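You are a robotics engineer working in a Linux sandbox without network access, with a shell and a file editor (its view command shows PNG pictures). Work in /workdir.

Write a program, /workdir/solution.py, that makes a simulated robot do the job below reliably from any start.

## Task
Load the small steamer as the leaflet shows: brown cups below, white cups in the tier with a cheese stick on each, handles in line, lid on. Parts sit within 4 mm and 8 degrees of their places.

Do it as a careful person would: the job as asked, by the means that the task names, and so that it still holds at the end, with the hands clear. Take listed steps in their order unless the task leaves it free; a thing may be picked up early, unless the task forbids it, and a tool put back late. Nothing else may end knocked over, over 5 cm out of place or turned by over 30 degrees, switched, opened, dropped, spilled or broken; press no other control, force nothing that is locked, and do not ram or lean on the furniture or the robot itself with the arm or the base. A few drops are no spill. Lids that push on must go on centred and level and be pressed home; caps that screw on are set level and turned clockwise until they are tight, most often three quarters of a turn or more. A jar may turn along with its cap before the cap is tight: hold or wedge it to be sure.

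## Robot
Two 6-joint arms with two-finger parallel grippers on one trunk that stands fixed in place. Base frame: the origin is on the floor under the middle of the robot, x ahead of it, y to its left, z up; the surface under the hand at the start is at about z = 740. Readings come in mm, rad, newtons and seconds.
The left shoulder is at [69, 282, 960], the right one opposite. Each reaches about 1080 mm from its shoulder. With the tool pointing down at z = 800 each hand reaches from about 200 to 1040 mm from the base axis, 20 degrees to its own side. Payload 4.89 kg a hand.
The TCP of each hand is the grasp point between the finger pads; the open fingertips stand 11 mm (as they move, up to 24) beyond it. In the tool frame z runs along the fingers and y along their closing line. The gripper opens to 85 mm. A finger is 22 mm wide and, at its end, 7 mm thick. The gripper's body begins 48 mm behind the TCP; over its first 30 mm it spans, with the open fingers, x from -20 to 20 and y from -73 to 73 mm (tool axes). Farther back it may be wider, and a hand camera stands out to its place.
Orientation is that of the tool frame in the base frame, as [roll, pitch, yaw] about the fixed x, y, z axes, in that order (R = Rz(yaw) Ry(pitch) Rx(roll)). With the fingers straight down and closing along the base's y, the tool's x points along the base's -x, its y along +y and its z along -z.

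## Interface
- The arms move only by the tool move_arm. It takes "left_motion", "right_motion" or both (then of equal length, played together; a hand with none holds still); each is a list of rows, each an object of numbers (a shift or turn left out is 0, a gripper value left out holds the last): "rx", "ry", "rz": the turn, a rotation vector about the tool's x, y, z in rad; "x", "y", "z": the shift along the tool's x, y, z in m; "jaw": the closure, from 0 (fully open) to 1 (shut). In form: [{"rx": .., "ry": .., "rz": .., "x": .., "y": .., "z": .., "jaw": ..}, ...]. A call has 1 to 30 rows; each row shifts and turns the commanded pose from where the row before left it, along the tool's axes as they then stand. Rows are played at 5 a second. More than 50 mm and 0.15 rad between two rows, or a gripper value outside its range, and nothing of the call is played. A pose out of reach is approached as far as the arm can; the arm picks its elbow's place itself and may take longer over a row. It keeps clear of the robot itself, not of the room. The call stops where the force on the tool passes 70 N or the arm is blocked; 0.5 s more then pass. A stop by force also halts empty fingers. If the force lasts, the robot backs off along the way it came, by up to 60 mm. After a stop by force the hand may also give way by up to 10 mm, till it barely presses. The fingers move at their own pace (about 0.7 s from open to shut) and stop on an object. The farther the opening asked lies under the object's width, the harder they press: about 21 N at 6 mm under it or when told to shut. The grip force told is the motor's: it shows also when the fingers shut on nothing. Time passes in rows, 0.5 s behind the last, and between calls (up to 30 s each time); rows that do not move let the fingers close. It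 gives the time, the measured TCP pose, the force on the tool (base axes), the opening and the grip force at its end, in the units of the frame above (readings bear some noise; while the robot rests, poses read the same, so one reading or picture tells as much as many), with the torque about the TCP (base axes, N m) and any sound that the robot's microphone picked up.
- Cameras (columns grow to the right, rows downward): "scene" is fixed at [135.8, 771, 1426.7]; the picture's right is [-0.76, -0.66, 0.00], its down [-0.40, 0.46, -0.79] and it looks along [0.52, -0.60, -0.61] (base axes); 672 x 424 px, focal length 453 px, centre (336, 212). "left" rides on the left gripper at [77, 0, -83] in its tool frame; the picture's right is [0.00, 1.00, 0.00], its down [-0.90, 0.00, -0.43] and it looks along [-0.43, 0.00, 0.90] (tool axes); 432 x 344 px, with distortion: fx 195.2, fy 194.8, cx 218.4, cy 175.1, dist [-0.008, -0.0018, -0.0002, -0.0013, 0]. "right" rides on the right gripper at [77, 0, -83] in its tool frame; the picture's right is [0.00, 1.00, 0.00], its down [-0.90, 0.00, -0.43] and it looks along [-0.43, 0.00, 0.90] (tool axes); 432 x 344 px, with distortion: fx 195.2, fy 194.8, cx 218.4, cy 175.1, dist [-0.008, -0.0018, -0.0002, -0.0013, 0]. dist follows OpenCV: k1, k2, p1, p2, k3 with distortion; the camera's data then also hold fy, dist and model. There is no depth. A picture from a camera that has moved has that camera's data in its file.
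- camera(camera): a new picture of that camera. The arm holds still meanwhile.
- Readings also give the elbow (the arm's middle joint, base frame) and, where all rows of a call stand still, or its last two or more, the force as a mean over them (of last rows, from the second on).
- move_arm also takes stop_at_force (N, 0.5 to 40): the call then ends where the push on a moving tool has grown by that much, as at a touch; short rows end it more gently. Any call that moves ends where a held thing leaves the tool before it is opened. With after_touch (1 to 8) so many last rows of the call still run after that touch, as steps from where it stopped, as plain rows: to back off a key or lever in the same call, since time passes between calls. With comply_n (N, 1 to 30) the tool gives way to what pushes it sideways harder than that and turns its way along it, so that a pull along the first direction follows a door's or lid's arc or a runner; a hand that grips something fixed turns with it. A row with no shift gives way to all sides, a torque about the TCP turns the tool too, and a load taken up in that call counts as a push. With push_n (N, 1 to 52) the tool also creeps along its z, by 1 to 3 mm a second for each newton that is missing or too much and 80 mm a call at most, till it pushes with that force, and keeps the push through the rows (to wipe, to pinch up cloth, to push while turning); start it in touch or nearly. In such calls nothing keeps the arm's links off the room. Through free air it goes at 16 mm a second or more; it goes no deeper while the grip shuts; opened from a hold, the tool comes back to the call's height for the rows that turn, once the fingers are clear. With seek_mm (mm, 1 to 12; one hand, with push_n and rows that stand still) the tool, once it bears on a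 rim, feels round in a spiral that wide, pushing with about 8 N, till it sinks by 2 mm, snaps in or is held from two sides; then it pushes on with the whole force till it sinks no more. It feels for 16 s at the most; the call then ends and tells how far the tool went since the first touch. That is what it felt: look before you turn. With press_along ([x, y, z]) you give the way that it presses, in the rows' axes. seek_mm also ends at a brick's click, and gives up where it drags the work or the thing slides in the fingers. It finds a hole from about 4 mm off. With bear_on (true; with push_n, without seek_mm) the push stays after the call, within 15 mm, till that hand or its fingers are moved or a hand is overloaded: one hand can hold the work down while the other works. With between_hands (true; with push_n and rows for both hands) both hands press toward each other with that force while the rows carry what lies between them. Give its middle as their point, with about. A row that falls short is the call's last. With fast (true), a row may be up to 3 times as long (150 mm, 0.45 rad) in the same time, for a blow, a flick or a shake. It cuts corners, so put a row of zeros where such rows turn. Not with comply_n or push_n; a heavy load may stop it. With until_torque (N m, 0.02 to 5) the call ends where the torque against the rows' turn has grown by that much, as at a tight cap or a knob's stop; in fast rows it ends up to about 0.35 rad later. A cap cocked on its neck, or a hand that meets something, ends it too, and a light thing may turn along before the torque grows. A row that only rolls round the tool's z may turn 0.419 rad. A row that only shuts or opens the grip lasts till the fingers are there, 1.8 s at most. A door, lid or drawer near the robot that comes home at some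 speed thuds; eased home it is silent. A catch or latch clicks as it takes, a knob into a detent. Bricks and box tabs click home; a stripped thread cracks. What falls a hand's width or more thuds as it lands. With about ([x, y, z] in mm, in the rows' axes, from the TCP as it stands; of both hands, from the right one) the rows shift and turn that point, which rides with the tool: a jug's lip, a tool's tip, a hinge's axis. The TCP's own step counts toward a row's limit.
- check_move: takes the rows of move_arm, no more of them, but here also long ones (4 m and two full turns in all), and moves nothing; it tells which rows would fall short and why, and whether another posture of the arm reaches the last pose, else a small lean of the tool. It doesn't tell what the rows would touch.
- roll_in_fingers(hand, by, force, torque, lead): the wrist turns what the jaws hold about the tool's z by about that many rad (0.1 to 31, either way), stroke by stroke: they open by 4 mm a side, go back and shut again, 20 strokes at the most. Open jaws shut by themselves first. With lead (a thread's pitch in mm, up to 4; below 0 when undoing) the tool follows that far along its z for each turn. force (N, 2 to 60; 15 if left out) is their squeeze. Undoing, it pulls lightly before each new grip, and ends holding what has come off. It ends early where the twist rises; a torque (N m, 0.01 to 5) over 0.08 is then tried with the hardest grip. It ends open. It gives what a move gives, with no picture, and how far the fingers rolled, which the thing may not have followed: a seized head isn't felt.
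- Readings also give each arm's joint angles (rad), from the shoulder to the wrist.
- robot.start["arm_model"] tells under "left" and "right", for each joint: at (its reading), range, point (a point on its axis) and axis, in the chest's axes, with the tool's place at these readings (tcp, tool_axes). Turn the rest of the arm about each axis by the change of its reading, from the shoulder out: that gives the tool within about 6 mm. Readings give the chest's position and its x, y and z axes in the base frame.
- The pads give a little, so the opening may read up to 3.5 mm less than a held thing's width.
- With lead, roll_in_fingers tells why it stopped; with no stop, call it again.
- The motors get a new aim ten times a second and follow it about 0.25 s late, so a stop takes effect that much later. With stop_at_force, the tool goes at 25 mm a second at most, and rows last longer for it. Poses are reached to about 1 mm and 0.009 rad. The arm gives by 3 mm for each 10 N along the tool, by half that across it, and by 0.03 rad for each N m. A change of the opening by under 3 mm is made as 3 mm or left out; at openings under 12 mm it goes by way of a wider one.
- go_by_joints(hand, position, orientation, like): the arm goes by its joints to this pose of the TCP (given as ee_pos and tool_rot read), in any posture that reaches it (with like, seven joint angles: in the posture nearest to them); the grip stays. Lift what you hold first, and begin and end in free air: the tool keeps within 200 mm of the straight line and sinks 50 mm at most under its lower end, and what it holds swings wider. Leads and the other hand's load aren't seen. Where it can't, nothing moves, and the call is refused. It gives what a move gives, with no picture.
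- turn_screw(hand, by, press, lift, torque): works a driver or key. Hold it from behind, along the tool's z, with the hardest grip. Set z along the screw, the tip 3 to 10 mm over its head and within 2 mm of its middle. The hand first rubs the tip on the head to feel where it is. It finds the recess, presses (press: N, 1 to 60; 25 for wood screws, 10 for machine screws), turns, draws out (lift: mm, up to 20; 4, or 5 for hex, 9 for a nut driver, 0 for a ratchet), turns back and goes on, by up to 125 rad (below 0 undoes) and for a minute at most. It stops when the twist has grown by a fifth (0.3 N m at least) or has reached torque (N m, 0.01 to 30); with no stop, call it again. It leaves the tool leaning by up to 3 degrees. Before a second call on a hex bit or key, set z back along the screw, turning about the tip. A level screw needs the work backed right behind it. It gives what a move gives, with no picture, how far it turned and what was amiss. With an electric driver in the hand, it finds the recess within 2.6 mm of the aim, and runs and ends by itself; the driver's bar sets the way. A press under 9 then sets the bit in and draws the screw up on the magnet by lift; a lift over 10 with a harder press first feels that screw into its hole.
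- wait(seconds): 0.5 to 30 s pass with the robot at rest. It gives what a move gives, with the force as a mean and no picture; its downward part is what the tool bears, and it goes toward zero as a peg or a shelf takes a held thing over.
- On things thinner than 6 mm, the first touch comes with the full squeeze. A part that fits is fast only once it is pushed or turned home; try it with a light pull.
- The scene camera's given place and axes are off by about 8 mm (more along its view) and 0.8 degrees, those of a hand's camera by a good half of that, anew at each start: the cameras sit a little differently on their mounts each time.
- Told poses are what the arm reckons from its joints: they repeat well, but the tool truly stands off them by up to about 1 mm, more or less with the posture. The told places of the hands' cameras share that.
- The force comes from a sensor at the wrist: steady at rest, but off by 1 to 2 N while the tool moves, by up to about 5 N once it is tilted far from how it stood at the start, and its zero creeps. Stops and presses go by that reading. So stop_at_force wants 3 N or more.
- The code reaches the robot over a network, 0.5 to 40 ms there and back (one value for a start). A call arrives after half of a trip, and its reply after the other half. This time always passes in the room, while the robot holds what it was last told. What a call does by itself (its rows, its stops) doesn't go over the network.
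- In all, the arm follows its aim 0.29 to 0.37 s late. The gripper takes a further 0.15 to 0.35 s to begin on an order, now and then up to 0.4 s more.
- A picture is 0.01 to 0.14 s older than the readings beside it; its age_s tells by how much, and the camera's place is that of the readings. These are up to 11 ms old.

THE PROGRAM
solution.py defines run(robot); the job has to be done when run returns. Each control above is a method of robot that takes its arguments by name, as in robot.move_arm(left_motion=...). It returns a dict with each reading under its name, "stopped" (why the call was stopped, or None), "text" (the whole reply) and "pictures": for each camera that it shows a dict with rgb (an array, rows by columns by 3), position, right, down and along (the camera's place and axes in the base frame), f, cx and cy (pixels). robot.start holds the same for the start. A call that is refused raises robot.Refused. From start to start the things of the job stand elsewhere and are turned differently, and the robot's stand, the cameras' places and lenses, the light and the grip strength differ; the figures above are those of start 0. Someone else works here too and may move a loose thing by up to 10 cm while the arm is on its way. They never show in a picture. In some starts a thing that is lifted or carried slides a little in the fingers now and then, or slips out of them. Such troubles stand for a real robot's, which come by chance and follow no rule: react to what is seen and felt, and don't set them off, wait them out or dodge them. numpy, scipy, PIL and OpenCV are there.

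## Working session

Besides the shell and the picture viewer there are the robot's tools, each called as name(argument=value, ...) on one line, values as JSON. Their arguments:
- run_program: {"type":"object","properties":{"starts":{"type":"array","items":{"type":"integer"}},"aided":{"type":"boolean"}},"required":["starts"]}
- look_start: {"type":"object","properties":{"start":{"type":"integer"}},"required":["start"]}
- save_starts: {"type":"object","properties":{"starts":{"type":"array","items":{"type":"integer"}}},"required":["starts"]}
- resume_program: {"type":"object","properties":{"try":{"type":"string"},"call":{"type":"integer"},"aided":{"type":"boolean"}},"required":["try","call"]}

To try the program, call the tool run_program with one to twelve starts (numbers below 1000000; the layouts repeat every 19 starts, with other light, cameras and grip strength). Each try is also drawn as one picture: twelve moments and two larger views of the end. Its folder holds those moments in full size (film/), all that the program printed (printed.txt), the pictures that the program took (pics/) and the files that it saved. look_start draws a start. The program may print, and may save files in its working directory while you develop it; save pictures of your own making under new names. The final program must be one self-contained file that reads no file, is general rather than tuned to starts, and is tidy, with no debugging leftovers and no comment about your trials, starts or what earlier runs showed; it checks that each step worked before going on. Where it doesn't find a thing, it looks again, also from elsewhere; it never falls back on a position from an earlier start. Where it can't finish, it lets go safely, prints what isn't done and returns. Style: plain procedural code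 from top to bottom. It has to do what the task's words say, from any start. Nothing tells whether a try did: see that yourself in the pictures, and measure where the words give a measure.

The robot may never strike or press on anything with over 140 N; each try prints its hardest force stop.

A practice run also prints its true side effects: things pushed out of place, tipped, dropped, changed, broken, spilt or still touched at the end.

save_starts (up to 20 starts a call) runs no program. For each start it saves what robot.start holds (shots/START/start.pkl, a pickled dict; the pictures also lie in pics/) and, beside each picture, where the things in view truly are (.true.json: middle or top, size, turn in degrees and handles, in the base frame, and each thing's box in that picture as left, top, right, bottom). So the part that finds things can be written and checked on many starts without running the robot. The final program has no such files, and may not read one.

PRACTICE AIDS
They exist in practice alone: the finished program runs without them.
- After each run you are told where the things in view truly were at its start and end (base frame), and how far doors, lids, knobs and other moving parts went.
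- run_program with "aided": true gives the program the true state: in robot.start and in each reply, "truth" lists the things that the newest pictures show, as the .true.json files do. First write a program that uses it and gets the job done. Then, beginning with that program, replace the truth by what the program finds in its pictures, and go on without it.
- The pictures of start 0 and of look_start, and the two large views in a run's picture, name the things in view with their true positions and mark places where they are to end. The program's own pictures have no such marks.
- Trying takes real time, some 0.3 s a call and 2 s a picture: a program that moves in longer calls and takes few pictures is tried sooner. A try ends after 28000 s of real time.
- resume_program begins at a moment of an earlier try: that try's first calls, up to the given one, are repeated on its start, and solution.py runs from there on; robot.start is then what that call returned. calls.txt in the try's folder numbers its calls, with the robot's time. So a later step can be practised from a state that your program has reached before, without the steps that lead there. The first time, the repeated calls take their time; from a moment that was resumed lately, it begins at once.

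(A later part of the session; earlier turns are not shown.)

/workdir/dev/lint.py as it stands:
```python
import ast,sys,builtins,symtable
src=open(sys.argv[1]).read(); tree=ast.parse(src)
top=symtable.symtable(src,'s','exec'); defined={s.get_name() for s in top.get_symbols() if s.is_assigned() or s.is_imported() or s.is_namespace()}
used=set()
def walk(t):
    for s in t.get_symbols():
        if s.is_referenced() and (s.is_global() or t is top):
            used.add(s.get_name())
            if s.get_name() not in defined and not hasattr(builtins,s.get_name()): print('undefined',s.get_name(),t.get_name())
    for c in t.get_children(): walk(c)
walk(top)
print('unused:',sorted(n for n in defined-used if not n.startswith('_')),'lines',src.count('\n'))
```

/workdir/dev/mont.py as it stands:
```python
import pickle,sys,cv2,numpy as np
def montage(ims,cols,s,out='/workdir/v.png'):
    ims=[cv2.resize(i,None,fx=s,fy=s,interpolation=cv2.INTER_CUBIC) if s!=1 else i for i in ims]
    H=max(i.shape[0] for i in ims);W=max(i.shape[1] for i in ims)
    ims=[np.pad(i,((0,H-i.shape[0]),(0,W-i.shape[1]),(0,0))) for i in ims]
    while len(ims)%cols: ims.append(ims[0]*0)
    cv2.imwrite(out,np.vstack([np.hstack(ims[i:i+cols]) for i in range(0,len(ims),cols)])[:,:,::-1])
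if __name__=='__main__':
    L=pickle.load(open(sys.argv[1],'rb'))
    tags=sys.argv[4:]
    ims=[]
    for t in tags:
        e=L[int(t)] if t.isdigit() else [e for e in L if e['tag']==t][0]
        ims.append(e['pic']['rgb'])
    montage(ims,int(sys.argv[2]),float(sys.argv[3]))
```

```bash
cd /workdir; cat src/e_track.py; cat dev/wrap.py; cat dev/scen.py; cat build.sh tt.sh tr.sh sm.sh
```

```text
# ---------------------------------------------------------------- keeping track

def forget(item):
    state.things = [other for other in state.things if other is not item]


def missing():
    """The kinds of which not all things are known or in a hand."""
    held = state.held.load["kind"] if state.held else None
    return [kind for kind in BIG + SMALL if len(known(kind)) + (kind == held) < (6 if kind in SMALL else 1)]


def steamer():
    """The uppermost vessel of the steamer as it stands so far."""
    return known("tier" if "tier" in state.done else "pot")[0]


def uncovered(vessel):
    return not any(gap(item["p"], vessel["p"]) < RIM_RADIUS and item["p"][2] > vessel["p"][2] + 20 for item in known(*BIG))


def within(item, vessel):
    return gap(item["p"], vessel["p"]) < RIM_RADIUS and -5 < item["p"][2] - vessel["p"][2] < TIER_OVER_POT - 5


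def relocate(vessel, pose):
    """Give a vessel a new pose, and take along what it holds, and the pot under a tier that is seated."""
    p, spin = vessel["p"], Rotation.from_matrix(pose["R"] @ vessel["R"].T).as_matrix()
    for item in state.things:
        if within(item, vessel) or "tier" in state.done and gap(item["p"], p) < RIM_RADIUS:
            item.update(p=pose["p"] + spin @ (item["p"] - p), R=spin @ item["R"])


def holes_in_sight(shot, vessel, pose, hiding):
    """Which holes would show if the vessel, with the cups in it, were at a pose."""
    holes = placed(HOLES, pose["p"], pose["R"])
    cups = [thing(cup["kind"], pose["p"] + pose["R"] @ ((cup["p"] - vessel["p"]) @ vessel["R"]), cup["R"])
            for cup in known(*CUPS) if within(cup, vessel)] + list(hiding)
    shown = in_sight(shot, holes[None], [pose, *cups])[0]
    for cup in cups:
        shown &= gap(holes, cup["p"]) > CUP_RIM
    return shown


def plate_in(shot, vessel, guess, free, hiding=()):
    """The vessel's pose from its holes, if enough of those that should show lie near where the guess has them.

    A free vessel may be tilted, and may have anything beneath its holes.
    """
    fitted, agreeing = fit_plate(shot, guess, np.array([5, 5, 5, 3, 3, 3] if free else [3, 3, 1, 0.01, 0.01, 2]))
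    expected = holes_in_sight(shot, vessel, fitted, hiding)
    fitted["dbg"] = (len(agreeing), expected.sum(), expected[agreeing].sum())
    if expected[agreeing].sum() < max(7, (0.25 if free else 0.4) * expected.sum()):
        return None
    pixels = project(shot, placed(HOLES, fitted["p"], fitted["R"]))
    shot["holes"] = [(tuple(pixel), number in agreeing) for number, pixel in enumerate(pixels)]
    return fitted if free else thing(fitted["kind"], fitted["p"], turn(Z, yaw_of(fitted)))


def measure(shot, item, guess=None, hiding=()):
    """Bring the pose of the pot, the tier or the lid up to date; tells whether the picture shows it about there."""
    free = item["kind"] not in state.done and not is_loose(item)
    if item["kind"] == "lid":
        spreads = [2.5, 2.5, 2.5, 2, 2, 0] if free else [3, 3, 0, 0, 0, 0]
        others = [lid for score, lid in possible_lids(shot, item["p"], 150, []) if score > 0.6]
        fitted, strength = max((fit_edges(shot, lid, spreads) for lid in [item, *others]), key=lambda fit: fit[1])
        state.plate_dbg = [round(strength, 2), round(colour_share(shot, fitted), 2)]
        if strength < 0.24 or colour_share(shot, fitted) < 0.6:
            return False
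        item.update(fitted)
        return True
    fitted = plate_in(shot, item, guess or item, free, hiding)
    if fitted:
        relocate(item, fitted)
    return fitted is not None


def confirm(shot, item, hiding=()):
    """Measure the pot, the tier or the lid; it is no trouble if too little of a plate shows to tell."""
    hidden = item["kind"] != "lid" and holes_in_sight(shot, item, item, hiding).sum() < 14
    if not (measure(shot, item, None, hiding) or hidden or follow(shot, item, hiding)):
        raise Trouble(f"the {item['kind']} is not where it was")


def same_thing(a, b):
    """Whether two sightings are too near each other to be two things, allowing for a mistaken floor."""
    reach = 12.5 if a["kind"] == "stick" else 35
    return gap(middle_of(a), middle_of(b)) < reach + min(abs(a["p"][2] - b["p"][2]), 12)


def differs(a, b):
    turned = a["kind"] == "stick" and abs(wrap(yaw_of(a) - yaw_of(b), 180)) > 15
    return turned or length(middle_of(a) - middle_of(b)) > 4 or abs(tilt_of(a) - tilt_of(b)) > 30


def observe_kind(shot, kind, vessel, tipped):
    """Bring the things of one kind up to date, in a vessel or else on the board; tipped adds a search for lying cups."""
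    here = [item for item in known(kind) if (within(item, vessel) if vessel else is_loose(item))]
    watched = [item for item in here if shows_whole(shot, item)]
    places = [(place, False) for place in likely_places(shot, kind, vessel, False)]
    for item in watched:
        lying = tilt_of(item) > 45
        place = np.append(middle_of(item)[:2], floor_under(kind, middle_of(item)) + seen_size(kind, lying)[0])
        if lying or not any(length(place - other) < 3 for other, _ in places):
            places.append((place, lying))
    if tipped and kind in CUPS:
        places += [(place, True) for place in likely_places(shot, kind, vessel, True)]
    found = [item for place, lying in places if (item := identify(shot, kind, place, lying))]
    kept = []
    for item in sorted(found, key=lambda item: (tilt_of(item) > 45, -item["strength"])):
        if any(same_thing(item, other) for other in kept) or not shows_whole(shot, item):
            continue
        kept.append(item)
        old = next((other for other in here if same_thing(item, other)), None)
        if old is None and (not vessel or kind in missing()):
            state.things.append(item)
        elif old and item["range"] < old["range"] * (2 if differs(item, old) else 1.3):
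            old.update(item)
    for item in watched:
        near = length(item["p"] - camera_pose(shot)[0]) < 1.3 * max(item["range"], 200)
        if not any(same_thing(item, other) for other in found) and (near or colour_share(shot, item) < 0.1):
            forget(item)


def observe(shot, vessel=None, tipped=()):
    """Bring the cups and sticks on the board, and in a vessel that has been measured in this picture, up to date."""
    for kind in SMALL:
        if kind not in state.done:
            if vessel and (kind == "brown cup" or "tier" in state.done):
                observe_kind(shot, kind, vessel, kind in tipped)
            observe_kind(shot, kind, None, kind in tipped)


def look_from_either(place, distance):
    """A picture of a place by the hand on its side, or else by the other one; None if neither can."""
    hands = HANDS if (place - state.board["p"]) @ state.board["R"][:, 1] > 0 else HANDS[::-1]
    for hand in hands:
        if len(viewpoints(hand, place, distance)[0]):
            return look_at(hand, place, distance)
    return None


def inspect(item):
    """Look at the pot, the tier or the lid from above, follow it if it has moved, and see what it holds."""
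    for distance in (240, 340, 240, 400, 260):
        shot = look_from_either(item["p"] + (40 * Z if item["kind"] == "lid" else 0), distance)
        if shot and measure(shot, item) and distance < 300:
            return observe(shot, item if item["kind"] != "lid" and uncovered(item) else None, missing())
        if shot and distance > 300:
            follow(shot, item)
    if item["kind"] != "pot" and item["kind"] not in state.done:
        forget(item)
    raise Trouble(f"the {item['kind']} is not where it was")


def follow(shot, item, hiding=()):
    """Find the pot, the tier or the lid anew in a picture of where it was."""
    if item["kind"] == "lid":
        return measure(shot, item)
    guess = search_plate(shot, item["kind"], item["p"], 140)[1]
    guess = turned_like(guess, item, 60) if item is steamer() else turned_like(line_up_with_handles([shot], guess), item, 180)
    return measure(shot, item, guess, hiding)


def on_board(x, y):
    return state.board["p"] + state.board["R"] @ [x, y, 0]


def notice_big(shots):
    """Add the tier and the lid to the known things, if they are missing and stand on the board in the pictures."""
    if "tier" in missing():
        tier = find_vessel("tier", shots, state.board["p"][2] + PLATE_HEIGHT["tier"])
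        if tier and gap(tier["p"], known("pot")[0]["p"]) > 1.9 * RIM_RADIUS:
            state.things.append(line_up_with_handles(shots, tier))
    if "lid" in missing():
        state.things += filter(None, [find_lid(shots)])


def search(near=()):
    """Look at ever more places until nothing is missing, each time from a little elsewhere."""
    state.searches += 1
    views = [(place, 300) for place in near]
    if set(missing()) & set(BIG):
        views += [(on_board(70, y), 380) for y in (-330, 330, -150, 150)]
    views += [(on_board(-195, y), 280) for y in (-420, -280, -140, 0, 140, 280, 420)]
    views += [(on_board(x, y), 320) for x in (-60, 140) for y in (450, 170, -170, -450)]
    for place, distance in views:
        shot = missing() and look_from_either(place + circle(30, 137 * state.searches), distance)
        if shot:
            notice_big([shot])
            observe(shot)
            observe(shot, None, missing())


# ======== development harness ========
import pickle as _pickle, time as _time, traceback as _tb, sys as _sys
np.set_printoptions(precision=1, suppress=True, linewidth=200)
_LOG = []
_F = open('trace.txt', 'w')
def _p(*a):
    print(f"[{state.robot.n:3d} s{len(_LOG) - 1} {state.reading['time_s']:.0f}]", *a, file=_F, flush=True)
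_snap = snap
def snap(hand):
    s = _snap(hand)
    f = _sys._getframe(1); tag = f.f_code.co_name + '<' + f.f_back.f_code.co_name
    s['id'] = len(_LOG)
    e = {k: v for k, v in s.items() if k != 'log'}
    state.truth = state.robot.last.get('truth')
    e.update(rgb=state.robot.last['pictures'][hand]['rgb'], truth=state.truth, tag=tag, t=state.reading['time_s'],
             call=state.robot.n, things=_pickle.loads(_pickle.dumps(state.things)), mount=dict(state.mount),
             held=_pickle.loads(_pickle.dumps(state.held and (state.held.hand, state.held.load, state.held.item))), done=list(state.done))
    _LOG.append(e)
    return s
def _true(item):
    key = item['kind'].split()[0]
    T = [t for t in (getattr(state, 'truth', None) or []) if key in t['name'].split()]
    if not T: return ''
    off = {'pot': -7.1, 'tier': 29.4, 'lid': 54.5}.get(item['kind'])
    m = middle_of(item) if off is None else item['p'] + item['R'][:, 2] * off
    t = min(T, key=lambda t: length(np.array(t['centre']) - m))
    y = f" yaw{wrap(yaw_of(item) - t['yaw'], 180):+.0f}" if key in ('stick', 'tier', 'pot') else ''
    return f"err{m - t['centre']}{y} tilt {tilt_of(item):.0f}/{t['tilt']}"
def _d(item):
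    return f"{item['kind']} {item['p']} {np.round(item.get('dbg', 0), 2).tolist()} {_true(item)}"
class _Spy:
    def __init__(s, r): s.r = r; s.start = r.start; s.Refused = r.Refused; s.n = 0
    def __getattr__(s, k):
        f = getattr(s.r, k)
        def g(**kw):
            s.n += 1
            s.last = f(**kw)
            h = 'left' if 'left_motion' in kw else 'right'
            if s.last.get('stopped') and kw.get('stop_at_force') != 3: _p('  STOP', s.last['stopped'][11:55], s.last[h + '_ee_pos'], s.last[h + '_ft_force'], s.last[h + '_opening'])
            for line in s.last.get('text', '').splitlines():
                if ('sound' in line.lower() or 'short' in line.lower()): _p('  TEXT', line[:200])
            return s.last
        return g
_pick, _put, _lal, _lai, _measure, _observe, _cc, _recover, _so, _ts = pick, put, look_at_load, look_at_item, measure, observe, inspect, recover, set_opening, take_stock
def pick(hand, item, load):
    _p('PICK', hand, item['kind'], item['p'], 'handicap', round(load['handicap'], 2), 'tilt', round(tilt_of({'R': -load['R']})), 'w', load['width'])
    _pick(hand, item, load)
def set_opening(hand, opening):
    _so(hand, opening)
    _p(f"  jaw {opening:.1f} -> {opening_of(hand)} {state.reading[hand + '_grip_force']} N z {tool_pose(hand)[0][2]:.1f} F", state.reading[hand + '_ft_force'])
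def look_at_load(hand, load):
    before = dict(load)
    s = _lal(hand, load)
    _p('  load', load['p'] - before['p'], Rotation.from_matrix(load['R'] @ before['R'].T).as_rotvec(degrees=True), _d(dict(held_pose(hand, load), dbg=state.plate_dbg if load['kind'] == 'tier' else getattr(state, 'load_dbg', 0))))
    load['dbg'] = 1
    return s
def _goal(item):
    try:
        g = min(goals(item['kind']), key=lambda g: length(g['p'] - item['p']))
        return f"GOAL d{item['p'] - g['p']} yaw{wrap(yaw_of(item) - yaw_of(g), 180) * (item['kind'] in ('stick', 'tier')):+.1f}" if length(g['p'] - item['p']) < 30 else ''
    except IndexError: return ''
def look_at_item(hand, item):
    before = item['p']
    _lai(hand, item)
    _p('  item', item['p'] - before, _d(item), _goal(item))
def inspect(item):
    _cc(item)
    _p('  insp', _d(item), _goal(item) if item['kind'] != 'pot' else '')
def measure(shot, vessel, *a):
    before = vessel['p']
    ok = _measure(shot, vessel, *a)
    _p('  meas', ok, vessel['p'] - before, _true(vessel), state.plate_dbg)
    return ok
_pi = plate_in
def plate_in(shot, vessel, guess, leeway, *a):
    global fit_plate
    keep = fit_plate; got = []
    fit_plate = lambda *b: got.append(keep(*b)) or got[0]
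    try: return _pi(shot, vessel, guess, leeway, *a)
    finally: fit_plate = keep; state.plate_dbg = [int(x) for x in got[0][0].get('dbg', [])]
def observe(shot, *a):
    before = list(state.things)
    _observe(shot, *a)
    if getattr(state, 'stocked', 0):
        for it in state.things:
            if not any(it is b for b in before): _p('  + NEW', _d(it))
    for it in before:
        if not among(it, state.things): _p('  - GONE', _d(it))
def recover():
    _p('RECOVER')
    _recover()
def take_stock():
    _ts()
    state.stocked = 1
    _p('STOCK', [len(known(k)) for k in BIG + SMALL], state.margin)
_lower = lower
def lower(hand, p, R, enough, step=45.0):
    n = state.robot.n
    h = _lower(hand, p, R, enough, step)
    if state.robot.n - n > 1 or h > enough: _p('  LOWER', state.robot.n - n, 'calls; over enough', round(h - enough, 1), 'step', step)
    return h
_init = Trouble.__init__
def _tinit(self, *a):
    _init(self, *a); _p('TROUBLE', *a)
Trouble.__init__ = _tinit
_run = run
def run(robot):
    try:
        _run(_Spy(robot))
    finally:
        print('cpu', round(_time.process_time(), 1))
        _pickle.dump(dict(shots=_LOG, state={k: v for k, v in vars(state).items() if k not in ('robot', 'reading')}), open('log.pkl', 'wb'))

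_complete = complete
def complete(kind):
    _complete(kind)
    _p('DONE', kind)
    for it in known(kind): _p('     ', _d(it), _goal(it))

# ======== staged scenarios (development only) ========
def _stage(kind, fake, drop=0.0):
    real = [it for it in known(kind) if not it.get('staged')]
    best = (np.inf,)
    for way in holds(kind):
        if way['handicap'] > best[0]: break
        for hand in HANDS:
            c, frame, opening = pick_pose(hand, way, fake)
            if frame is None: continue
            for it in real:
                t = c + way['handicap'] + pick_pose(hand, way, it)[0]
                if t < best[0]: best = (t, hand, dict(way), it, opening)
    if len(best) == 1: return _p('STAGE impossible', kind)
    _, hand, load, it, opening = best
    pick(hand, it, load)
    _, frame, opening = pick_pose(hand, load, fake)
    p, R = tool_for(load, frame['p'], frame['R'])
    hover, entry = way_in(kind, p, sidestep(fake))
    travel(hand, hover, R, load=load)
    move_through(hand, [(entry, R)])
    lower(hand, p + (drop - 1) * Z, R, p[2] + drop + 2)
    set_opening(hand, opening)
    state.held = None
    move_through(hand, [(entry, R), (hover, R)], 20)
    state.things.append(dict(fake, range=300.0, staged=1))
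    _p('STAGED', kind, fake['p'])
_ts2 = take_stock
def take_stock():
    _ts2()
    top = state.board['p'][2]
    if state.board['p'][0] > 835:
        for y, x, yaw in ((150, -202, 90), (90, -202, 0), (30, -202, 45), (-90, -205, 110), (-150, -201, 170)):
            _stage('stick', resting('stick', on_board(x, y), top, turn(Z, yaw)))
        state.skip = 1
    else:
        for kind, y, x in (('brown cup', 200, -203.5), ('white cup', -120, -202.5), ('white cup', -200, -204.5)):
            _stage(kind, resting(kind, on_board(x, y), top, np.eye(3)))
    state.things = [it for it in state.things if not it.get('staged')]
    for y in (345, 115, -115, -345): observe(look_from_either(on_board(-100, y), 350))
    search()
    _p('FOUND', [len(known(k)) for k in BIG + SMALL])
cd /workdir && cat src/*.py dev/wrap.py > solution.py && python3 dev/lint.py solution.py
# usage: tt.sh run [before] [after] [max]  : context around troubles
grep -v "meas True" /workdir/runs/$1/trace.txt | grep -B${2:-4} -A${3:-0} -m${4:-6} "TROUBLE" | cut -c1-175
# usage: tr.sh run from to
sed -n "${2:-1},${3:-9999}p" /workdir/runs/$1/trace.txt | grep -v "meas True" | cut -c1-${4:-170}
# usage: sm.sh runprefix : summary of troubles
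for r in /workdir/runs/$1_*; do echo "$(basename $r) $(grep -c . $r/trace.txt) $(grep DONE $r/trace.txt | tail -1)"; grep -h "TROUBLE\|STOP\|LOWER\|TEXT" $r/trace.txt | cut -c1-130 | head -${2:-8}; done
```

```bash
cd /workdir; cat src/f_job.py
```

```text
# ---------------------------------------------------------------- picking and placing

def squeeze(load):
    """The opening to ask for when gripping; a stick is only just squeezed, the less the stronger the fingers are."""
    gentle = max(42 / state.strength, 1.25)
    return load["width"] - {"stick": gentle, "tier": 4.0, "lid": 13.0}.get(load["kind"], 7.5)


def grip(hand, load):
    """Close the fingers on a thing. Only they can tell that a stick lies on its narrow side: it is thinner then."""
    set_opening(hand, squeeze(load))
    if load["width"] == STICK_WIDTH and opening_of(hand) < STICK_WIDTH - 0.8:
        load["width"] = STICK_THICKNESS
        set_opening(hand, squeeze(load))


def holding(hand, load):
    return grip_of(hand) > 0.8 and max(squeeze(load), 1.5) < opening_of(hand) < load["width"] + 3.5


def check_grip(hand, load):
    if not holding(hand, load):
        raise Trouble(f"the {load['kind']} has slipped out")


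def close_to(hand, p, R):
    now_p, now_R = tool_pose(hand)
    return length(p - now_p) < 7 and length(R - now_R).max() < 0.3


def look_at_item(hand, item):
    """Bring the thing under the hand, and its neighbours, up to date."""
    shot = snap(hand)
    big = item if item["kind"] in BIG else next((vessel for vessel in known("pot", "tier") if within(item, vessel)), None)
    if big:
        confirm(shot, big)
    observe(shot, big if big is not item else None)
    if not among(item, state.things):
        raise Trouble(f"the {item['kind']} is not where it was")


def pick(hand, item, load):
    kind = item["kind"]
    park(other_hand(hand))
    state.attempts.append((hand, item["p"], load["R"]))
    for looks in range(5):
        _, frame, opening = pick_pose(hand, load, item)
        if frame is None or looks == 4:
            raise Trouble(f"the {kind} cannot be gripped as planned")
        p, R = tool_for(load, frame["p"], frame["R"])
        hover, entry = way_in(kind, p, sidestep(item))
        if looks and close_to(hand, hover, R):
            break
        travel(hand, hover, R, opening)
        look_at_item(hand, item)
    move_through(hand, [(hover, R), (entry, R)])
    if abs(opening_of(hand) - opening) > 2.5:
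        set_opening(hand, opening)
    if lower(hand, p, R, p[2] + 1) < p[2] + 2.5:
        grip(hand, load)
        if holding(hand, load):
            forget(item)
            state.strength = max(state.strength, grip_of(hand))
            state.held = SimpleNamespace(hand=hand, load=load, item=item)
            load["roll"] = arm_posture(hand, p, R)[1]
            move_through(hand, [(entry, R), (hover, R)], 20)
            if not holding(hand, load):
                move_through(hand, [(hover, R)])
            return check_grip(hand, load)
        set_opening(hand, opening)
    move_through(hand, [(entry, R), (hover, R)])
    look_at_item(hand, item)
    raise Trouble(f"the {kind} was not gripped")


def held_pose(hand, load):
    p, R = tool_pose(hand)
    return thing(load["kind"], p + R @ load["p"], R @ load["R"])


def find_in_fingers(shot, item):
    """The pose of a held thing: the expected one, unless the picture clearly tells of another."""
    if item["kind"] == "stick":
        return item
    if item["kind"] == "tier":
        return plate_in(shot, item, item, True) or plate_in(shot, item, nearest_plate(shot, item), True) or item
    nudged, least = fit_edges(shot, item, STEADY, held=True)
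    slid = item
    for share in (1, 0.5):
        slid, strength = fit_edges(shot, slid, share * np.array(SLIDE[item["kind"]]), held=True)
    state.load_dbg = [least, strength]
    if strength > max(least + 0.15, 0.25):
        return slid
    return nudged if least > 0.15 and length(middle_of(nudged) - middle_of(item)) > 2 else item


def look_at_load(hand, load):
    """Bring the pose of the held thing in the fingers up to date; returns the picture."""
    check_grip(hand, load)
    shot = snap(hand)
    fitted = find_in_fingers(shot, held_pose(hand, load))
    load.update(p=(fitted["p"] - shot["p"]) @ shot["R"], R=shot["R"].T @ fitted["R"])
    return shot


def put(hand, load, aim, vessel=None, leeway=6.0):
    """Set the held thing down where aim() tells, if it touches no higher than leeway over that.

    The vessel is the one that it goes into, if that can be watched.
    """
    kind = load["kind"]
    for looks in range(5):
        frame = put_pose(hand, load, aim())[1]
        if frame is None or looks == 4:
            raise Trouble(f"the {kind} cannot be set down as it is held")
        p, R = tool_for(load, frame["p"], frame["R"])
        hover = p + HOVER[kind] * Z
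        if looks and close_to(hand, hover, R):
            break
        travel(hand, hover, R, load=load)
        shot = look_at_load(hand, load)
        if vessel:
            confirm(shot, vessel, [held_pose(hand, load)] if kind in CUPS else [])
    above = {"stick": 5, "tier": 14, "lid": 14}.get(kind, 7)
    move_through(hand, [(hover, R)])
    height = lower(hand, p + above * Z, R, p[2] + above + 1)
    if height < p[2] + above + 2:
        height = lower(hand, p - 4 * Z, R, p[2] + 1.5, 0.6 if kind == "stick" else 1.0)
    if not holding(hand, load) or height > p[2] + leeway:
        move_through(hand, [(hover, R)], 20)
        raise Trouble(f"the {kind} did not go down into its place")
    item = state.held.item
    item.update(frame, range=300.0, on_side=load["width"] == STICK_THICKNESS)
    set_opening(hand, load["width"] + 2 * PLAY[kind][1])
    state.things.append(item)
    state.held = None
    move_through(hand, [(tool_pose(hand)[0] + 15 * Z, R)], 5)
    move_through(hand, [(hover, R)])
    return item


def free_places(item):
    """Upright poses on the board with room around them, the handiest first; a stick on its side is to roll over."""
    kind, rings = item["kind"], obstacles([item])[1:]
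    rings[:, 3] += rings[:, 2]
    rings[:, 2] = 0
    foot = {"tier": RIM_RADIUS, "lid": RIM_RADIUS - 30}.get(kind, 45)
    xs, ys = (np.arange(foot - half, half - foot, 12.0) for half in BOARD_HALF)
    spots = np.array([on_board(x, y) for x in xs for y in ys])
    axes = turn(Z, [90, yaw_of(item)] if kind == "stick" else [yaw_of(item)]) @ turn(Y, 60 * item.get("on_side", 0))
    own = np.array(outline(resting(kind, np.zeros(3), 0, axes[0])))
    room = (beside(spots[:, None, :2] + own[:, :2], rings) - own[:, 2:3] - own[:, 3:4]).min(1)
    towering = 0.5 * np.maximum(rings[:, 4] - state.board["p"][2] - CUP_HEIGHT, 0) * (kind in SMALL)
    cost = 0.03 * gap(spots, item["p"] if kind in BIG else on_board(-100, 0)) - np.minimum((room - towering).min(1), 50)
    best = [n for n in np.argsort(cost) if room[n].min() > 5][:120:6]
    return [resting(kind, spots[n], state.board["p"][2], R) for n in best for R in axes]


def set_aside(hand, load):
    """Put the held thing down on a free part of the board."""
    place = next((place for place in free_places(state.held.item) if put_pose(hand, load, place)[1]), None)
    if place is None:
        raise Trouble(f"there is no room to put the {load['kind']} down")
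    look_at_item(hand, put(hand, load, lambda: place, leeway=18.0))


def regrasp(items):
    """Stand one of the things upright on a free part of the board, where it can be taken anew."""
    for item in items:
        for place in free_places(item)[:8]:
            way = plan([item], place)
            if way:
                hand, _, load = way
                pick(hand, item, load)
                return set_aside(hand, load)
    raise Trouble(f"no {items[0]['kind']} can be gripped")


# ---------------------------------------------------------------- the job

def goals(kind):
    """The poses in which the things of a kind are to end."""
    base = known("pot" if kind in ("brown cup", "tier") else "tier")[0]
    if kind in BIG:
        rise = TIER_OVER_POT if kind == "tier" else RIM_OVER_PLATE["tier"] - LID_SKIRT
        return [thing(kind, base["p"] + rise * Z, base["R"])]
    seats = [thing(kind, base["p"] + base["R"] @ circle(SEAT_RADIUS, angle), base["R"] @ turn(Z, angle)) for angle in SIX]
    for seat in seats if kind == "stick" else ():
        cups = [cup["p"] for cup in known("white cup") if length(cup["p"] - seat["p"]) < 5]
        seat["p"] = np.mean([seat["p"], *cups], 0) + BATTER_HEIGHT * Z
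    return seats


def settled(item, goal):
    turned = abs(wrap(yaw_of(item) - yaw_of(goal), 180)) if item["kind"] in ("stick", "tier") else 0
    return gap(item["p"], goal["p"]) < 2.8 and abs(item["p"][2] - goal["p"][2]) < 3 and max(turned, tilt_of(item)) < 5


def vacant(kind):
    return [number for number, goal in enumerate(goals(kind)) if not any(settled(item, goal) for item in known(kind))]


def move_next(kind):
    """Bring one thing of a kind to a place that is still vacant."""
    places = goals(kind)
    spare = [item for item in known(kind) if not any(settled(item, goal) for goal in places)]
    if not spare:
        raise Trouble(f"a {kind} is missing")
    strays = [item for item in spare if not is_loose(item)]
    tumbled = [item for item in spare if item.get("on_side") or kind == "stick" and board_distance(middle_of(item)) > 3]
    if tumbled or strays and kind in BIG:
        return regrasp(tumbled or strays)
    if strays:
        spare, numbers = strays[:1], [min(vacant(kind), key=lambda n: gap(places[n]["p"], strays[0]["p"]))]
    else:
        numbers = sorted(vacant(kind), key=lambda n: -length(places[n]["p"][:2]))
    if kind in BIG:
        inspect(steamer())
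    for number in numbers:
        way = plan(spare, goals(kind)[number])
        if way:
            break
    else:
        return regrasp(spare)
    hand, item, load = way
    pick(hand, item, load)
    if load["width"] == STICK_THICKNESS:
        return set_aside(hand, load)
    put(hand, load, lambda: goals(kind)[number], None if kind in BIG else steamer())
    if kind in BIG:
        inspect(item)
    else:
        look_at_item(hand, item)


def recover():
    """Put down what is held, look at everything anew, and find what is missing."""
    near = []
    if state.held and holding(state.held.hand, state.held.load):
        set_aside(state.held.hand, state.held.load)
    elif state.held:
        item, place = state.held.item, held_pose(state.held.hand, state.held.load)["p"]
        state.held = None
        near = [np.append(place[:2], state.board["p"][2])]
        if item["kind"] in BIG and gap(place, steamer()["p"]) < 40:
            state.things.append(goals(item["kind"])[0])
    for item in known(*BIG):
        if uncovered(item) and (item is steamer() or item["kind"] not in state.done):
            inspect(item)
    search(near)


def complete(kind):
    """Bring all things of a kind to their places, and see that they are there."""
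    troubled = False
    for _ in range(24 if kind in SMALL else 10):
        try:
            if troubled:
                recover()
            else:
                move_next(kind)
            if kind in SMALL and not vacant(kind):
                inspect(steamer())
            troubled = False
        except (Trouble, state.robot.Refused) as trouble:
            print(f"Trouble: {trouble}.")
            troubled = True
        if not troubled and not vacant(kind):
            return state.done.append(kind)
    raise Trouble(f"placing the {kind} keeps failing")


def find_pot():
    """Find the pot and calibrate both cameras on it; returns the pictures that were taken from high up."""
    shots, level = [], state.board["p"][2]
    for attempt, x in enumerate((800, 680, 920)):
        shots += filter(None, [look_from_either(np.array([x, y, level]), 400) for y in (170, -170)])
        pot = find_vessel("pot", shots[-2:], level + PLATE_HEIGHT["pot"], range(-24, 25, 8))
        if pot:
            state.things = [pot]
            state.board = find_board(shots, np.append(pot["p"][:2], level))
            try:
                for hand in HANDS[::-1]:
                    pot.update(calibrate(hand, pot, attempt))
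                return shots
            except Trouble as trouble:
                print(f"Trouble: {trouble}.")
    raise Trouble("the pot is not to be seen well enough")


def take_stock():
    """Find the board and everything on it."""
    shots = find_pot()
    state.board["p"][2] = known("pot")[0]["p"][2] - PLATE_HEIGHT["pot"]
    state.table = state.board["p"][2] - BOARD_THICKNESS
    survey = list(filter(None, [look_from_either(on_board(-100, y), 350) for y in (345, 115, -115, -345)]))
    shots += survey
    state.board = find_board(shots, state.board["p"])
    state.margin = table_margin(shots)
    state.wood = {hand: wood_tint([shot for shot in shots if shot["hand"] == hand]) for hand in HANDS}
    notice_big(shots)
    for shot in survey:
        observe(shot)
    search()


def withdraw():
    """Put down what is still held, if need be right where it is, and take the hands away."""
    if state.held:
        hand, load = state.held.hand, state.held.load
        try:
            set_aside(hand, load)
        except (Trouble, state.robot.Refused):
            p, R = tool_pose(hand)
            if state.held and holding(hand, load):
                move_through(hand, [(np.append(p[:2], state.table + 30), R)], stop_at_force=3)
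                set_opening(hand, load["width"] + 12)
                move_through(hand, [(p, R)], 10)
            state.held = None
    for hand in HANDS:
        try:
            park(hand, 200)
        except (Trouble, state.robot.Refused) as trouble:
            print(f"The {hand} hand stays where it is: {trouble}.")


def run(robot):
    state.robot, state.reading = robot, robot.start
    state.shoulder = {hand: np.add(robot.start["arm_model"][hand]["point"][0], robot.start["chest position"])
                      for hand in HANDS}
    state.mount = {hand: told_mount(hand) for hand in HANDS}
    state.table = TABLE_Z
    state.board = thing("board", [750, 0, TABLE_Z + BOARD_THICKNESS], np.eye(3))
    state.things, state.done, state.attempts = [], [], []
    state.held, state.strength, state.searches = None, 21.0, 0
    steps = ["brown cup", "tier", "white cup", "stick", "lid"]
    try:
        take_stock()
        for kind in steps:
            complete(kind)
    except (Trouble, robot.Refused) as trouble:
        print(f"Stopped: {trouble}. Not done: {', '.join(steps[len(state.done):])}.")
    withdraw()
```

```bash
cd /workdir; grep -n "" runs/028_start9/trace.txt | grep -v "meas True" | grep -v insp | awk -F: '$1>190' | cut -c1-170 | grep -v "white cup\|brown cup" | head -120
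```

```text
191:[414 s78 894]   item [-0.2  0.9 -6.7] stick [652.8 171.7 740. ] [0.89, 1.0] err[  5.8 -56.3  -6.5] yaw-77 tilt 0/90 
192:[414 s78 894] TROUBLE the stick cannot be gripped as planned
193:[414 s78 894] RECOVER
198:[420 s80 910] PICK left stick [651.9 228.7 746.9] handicap 0.09 tilt 30 w 13.0
199:[424 s81 922]   item [ 0.1 -1.6  0. ] stick [651.9 227.  746.9] [0.8, 1.0] err[ 1.9 -0.2 -0.6] yaw-5 tilt 34/90 
200:[427 s81 930]   jaw 11.8 -> 13.3 5.0 N z 773.3 F [0.4, 0.5, 0.7]
201:[432 s82 935]   load [-0.  0.  0.] [-0.  0. -0.] stick [718.8 227.8 811.6] [0.64, 0.67] err[ 1.8 -0.2 -1.9] yaw+1 tilt 0/55
202:[435 s82 941]   LOWER 1 calls; over enough 3.4 step 0.6
203:[436 s82 942]   jaw 19.0 -> 18.8 0.0 N z 785.4 F [1.5, 0.7, 0.2]
204:[439 s83 944]   item [0. 0. 0.] stick [720.1 227.2 752. ] [0.8, 1.0] err[-8.9 -0.8  0.5] yaw+0 tilt 0/0 
205:[439 s83 944] PICK left stick [649.9 171.5 740. ] handicap 1.56 tilt 20 w 24.0
206:[443 s84 953]   item [-0.6  0.9  0. ] stick [649.3 172.4 740. ] [0.93, 1.0] err[-4.7 64.4 -7.5] yaw-43 tilt 0/42 
207:[446 s84 961]   jaw 22.8 -> 24.1 4.9 N z 771.6 F [0.9, 0.5, 0.8]
208:[451 s85 968]   load [ 0. -0.  0.] [ 0.  0. -0.] stick [732.6 -84.9 812.4] [0.64, 0.67] err[ 80.6 -13.9  71.9] yaw-79 tilt 0/90
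209:[455 s85 976]   jaw 30.0 -> 29.6 0.1 N z 783.7 F [0.6, 0.2, 0.8]
210:[458 s86 979]   item [-0.3  0.   0. ] stick [731.8 -84.8 752. ] [0.81, 1.0] err[ 79.8 -13.8  11.5] yaw-78 tilt 0/90 
211:[458 s86 979] PICK left stick [656.9 106.9 747.8] handicap 0.12 tilt 35 w 13.0
212:[462 s87 987]   item [ 1.4  1.4 -1.2] stick [658.3 108.3 746.7] [0.85, 1.0] err[ 0.9 -0.2 -2.1] yaw-15 tilt 39/42 
213:[464 s87 991]   jaw 19.0 -> 18.8 0.1 N z 830.9 F [0.7, 0.6, 0.6]
214:[465 s87 991]   STOP row 2 (left hand): the force on the tool cha [644.9, 100.3, 786.3] [-0.3, 1.0, 1.4] 18.8
215:[466 s87 994]   STOP row 1 (left hand): the force on the tool cha [644.8, 100.5, 786.2] [0.4, 1.2, 1.1] 18.8
216:[466 s87 995]   LOWER 2 calls; over enough 14.0 step 45.0
217:[468 s88 996]   item [-14.5  -1.2  -6.7] stick [643.8 107.1 740. ] [0.87, 1.0] err[ 1.8  0.1 -0.5] yaw+0 tilt 0/90 
218:[468 s88 996] TROUBLE the stick was not gripped
219:[468 s88 996] RECOVER
224:[474 s90 1011] PICK left stick [643.8 107.1 740. ] handicap 1.52 tilt 15 w 24.0
225:[478 s91 1025]   item [ 0.  -0.2  0. ] stick [643.8 106.9 740. ] [0.91, 1.0] err[ 1.8 -0.1 -0.5] yaw+1 tilt 0/90 
226:[481 s91 1032]   jaw 22.8 -> 24.1 3.5 N z 772.5 F [0.6, 0.4, 0.8]
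227:[486 s92 1038]   load [-0. -0. -0.] [0. 0. 0.] stick [768.  287.7 812.1] [0.64, 0.67] err[ 1.   1.7 -0.4] yaw-82 tilt 0/90
228:[490 s92 1046]   jaw 30.0 -> 29.6 0.1 N z 784.6 F [0.2, 0.1, 0.9]
229:[493 s93 1049]   item [0.  0.2 0. ] stick [768.1 287.4 752. ] [0.84, 1.0] err[ 1.1  1.4 -0.5] yaw-88 tilt 0/90 
230:[493 s93 1049] PICK right stick [652.3 -23.2 747.8] handicap 1.54 tilt 20 w 24.0
231:[498 s94 1059]   item [0. 0. 0.] stick [652.3 -23.2 747.8] [0.83, 1.0] err[ 0.2 -0.9  0.4] yaw-74 tilt 33/90 
232:[501 s94 1065]   jaw 22.8 -> 23.2 0.2 N z 774.5 F [-1.4, 0.6, 1.0]
233:[502 s94 1067]   jaw 38.0 -> 38.3 0.1 N z 774.5 F [-1.5, 0.4, 1.1]
234:[504 s95 1068]   item [0. 0. 0.] stick [652.3 -23.2 747.8] [0.83, 1.0] err[ 0.2 -0.9  0.4] yaw-75 tilt 33/90 
235:[504 s95 1068] TROUBLE the stick was not gripped
236:[504 s95 1068] RECOVER
241:[510 s97 1087] PICK left stick [652.3 -23.2 747.8] handicap 1.56 tilt 20 w 24.0
242:[513 s98 1093]   item [3.5 2.7 4.2] stick [655.8 -20.5 752. ] [0.96, 1.0] err[ 0.3  0.1 -0. ] yaw-46 tilt 90/90 
243:[513 s98 1093] TROUBLE the stick cannot be gripped as planned
244:[513 s98 1093] RECOVER
249:[519 s100 1112] PICK left stick [651.7 -73.  740. ] handicap 1.76 tilt 40 w 24.0
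250:[523 s101 1127]   item [0. 0. 0.] stick [651.7 -73.  740. ] [0.93, 0.96] err[-0.3 -2.  -0.5] yaw-5 tilt 0/90 
251:[526 s101 1134]   jaw 22.8 -> 24.1 4.8 N z 771.8 F [-0.6, 0.3, 1.9]
252:[531 s102 1141]   load [-0. -0. -0.] [-0.  0.  0.] stick [ 756.9 -157.3  811. ] [0.64, 0.67] err[-0.2  0.7 -0.5] yaw-22 tilt 0/91
253:[535 s102 1149]   jaw 30.0 -> 29.6 0.1 N z 783.9 F [0.0, 0.6, 0.8]
254:[538 s103 1152]   item [0. 0. 0.] stick [ 756.1 -156.8  752. ] [0.93, 0.96] err[ 1.1  0.2 -0.5] yaw-87 tilt 0/90 
255:[538 s103 1152] TROUBLE no stick can be gripped
256:[538 s103 1152] RECOVER
261:[545 s105 1178] TROUBLE no stick can be gripped
262:[545 s105 1178] RECOVER
267:[550 s107 1196] TROUBLE no stick can be gripped
268:[550 s107 1196] RECOVER
273:[554 s109 1204] TROUBLE no stick can be gripped
274:[554 s109 1204] RECOVER
279:[559 s111 1222] TROUBLE no stick can be gripped
280:[559 s111 1222] RECOVER
285:[564 s113 1240] TROUBLE no stick can be gripped
286:[564 s113 1240] RECOVER
291:[569 s115 1258] TROUBLE placing the stick keeps failing
```

```bash
cd /workdir; cat dev/off.py | head -70; cat t47.py | head -50
```

```text
import pickle,sys,glob,os,numpy as np,cv2
sys.path.insert(0,'/workdir/dev')
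from mont import montage
np.set_printoptions(precision=2,suppress=True,linewidth=200)
for _f in sorted(glob.glob('/workdir/src/*.py')): exec(compile(open(_f).read(),_f,'exec'),globals())
def load(run):
    d=pickle.load(open(f'/workdir/runs/{run}/log.pkl','rb'))
    vars(state).update(d['state'])
    for s in d['shots']: s['log']=np.log(cv2.GaussianBlur(s['rgb'].astype(np.float32),(0,0),0.6)+8)
    return d['shots']
def draw(im,s,it,col,sc=1):
    P=edges(it['kind'],(camera_pose(s)[0]-it['p'])@it['R'])[0]
    for run in project(s,placed(P,it['p'],it['R'])):
        cv2.polylines(im,[np.round(((run+.5)*sc-.5)*16).astype(np.int32)],False,col,1,cv2.LINE_AA,4)
exec(open('/workdir/dev/off.py').read())
ims=[]
for run in sys.argv[1:]:
    S=load(run); T={}
    for s in S[-8:]:
        for t in s['truth']:
            if os.environ.get('K','stick') in t['name'] and board_distance(np.array(t['centre']))>-5: T[tuple(t['centre'])]=t
    print(run,state.board['p'])
    for t in T.values(): print('  ',t['centre'],t['yaw'],t['tilt'],board_distance(np.array(t['centre'])).round(1))
    ims+=[s['rgb'][20:260,40:400].copy() for s in S[-8:-2][1::2]]
montage(ims,3,1.5)
```

```bash
cd /workdir; sh build.sh; tail -5 solution.py
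```

```text
unused: [] lines 1748
_complete = complete
def complete(kind):
    _complete(kind)
    _p('DONE', kind)
    for it in known(kind): _p('     ', _d(it), _goal(it))
```

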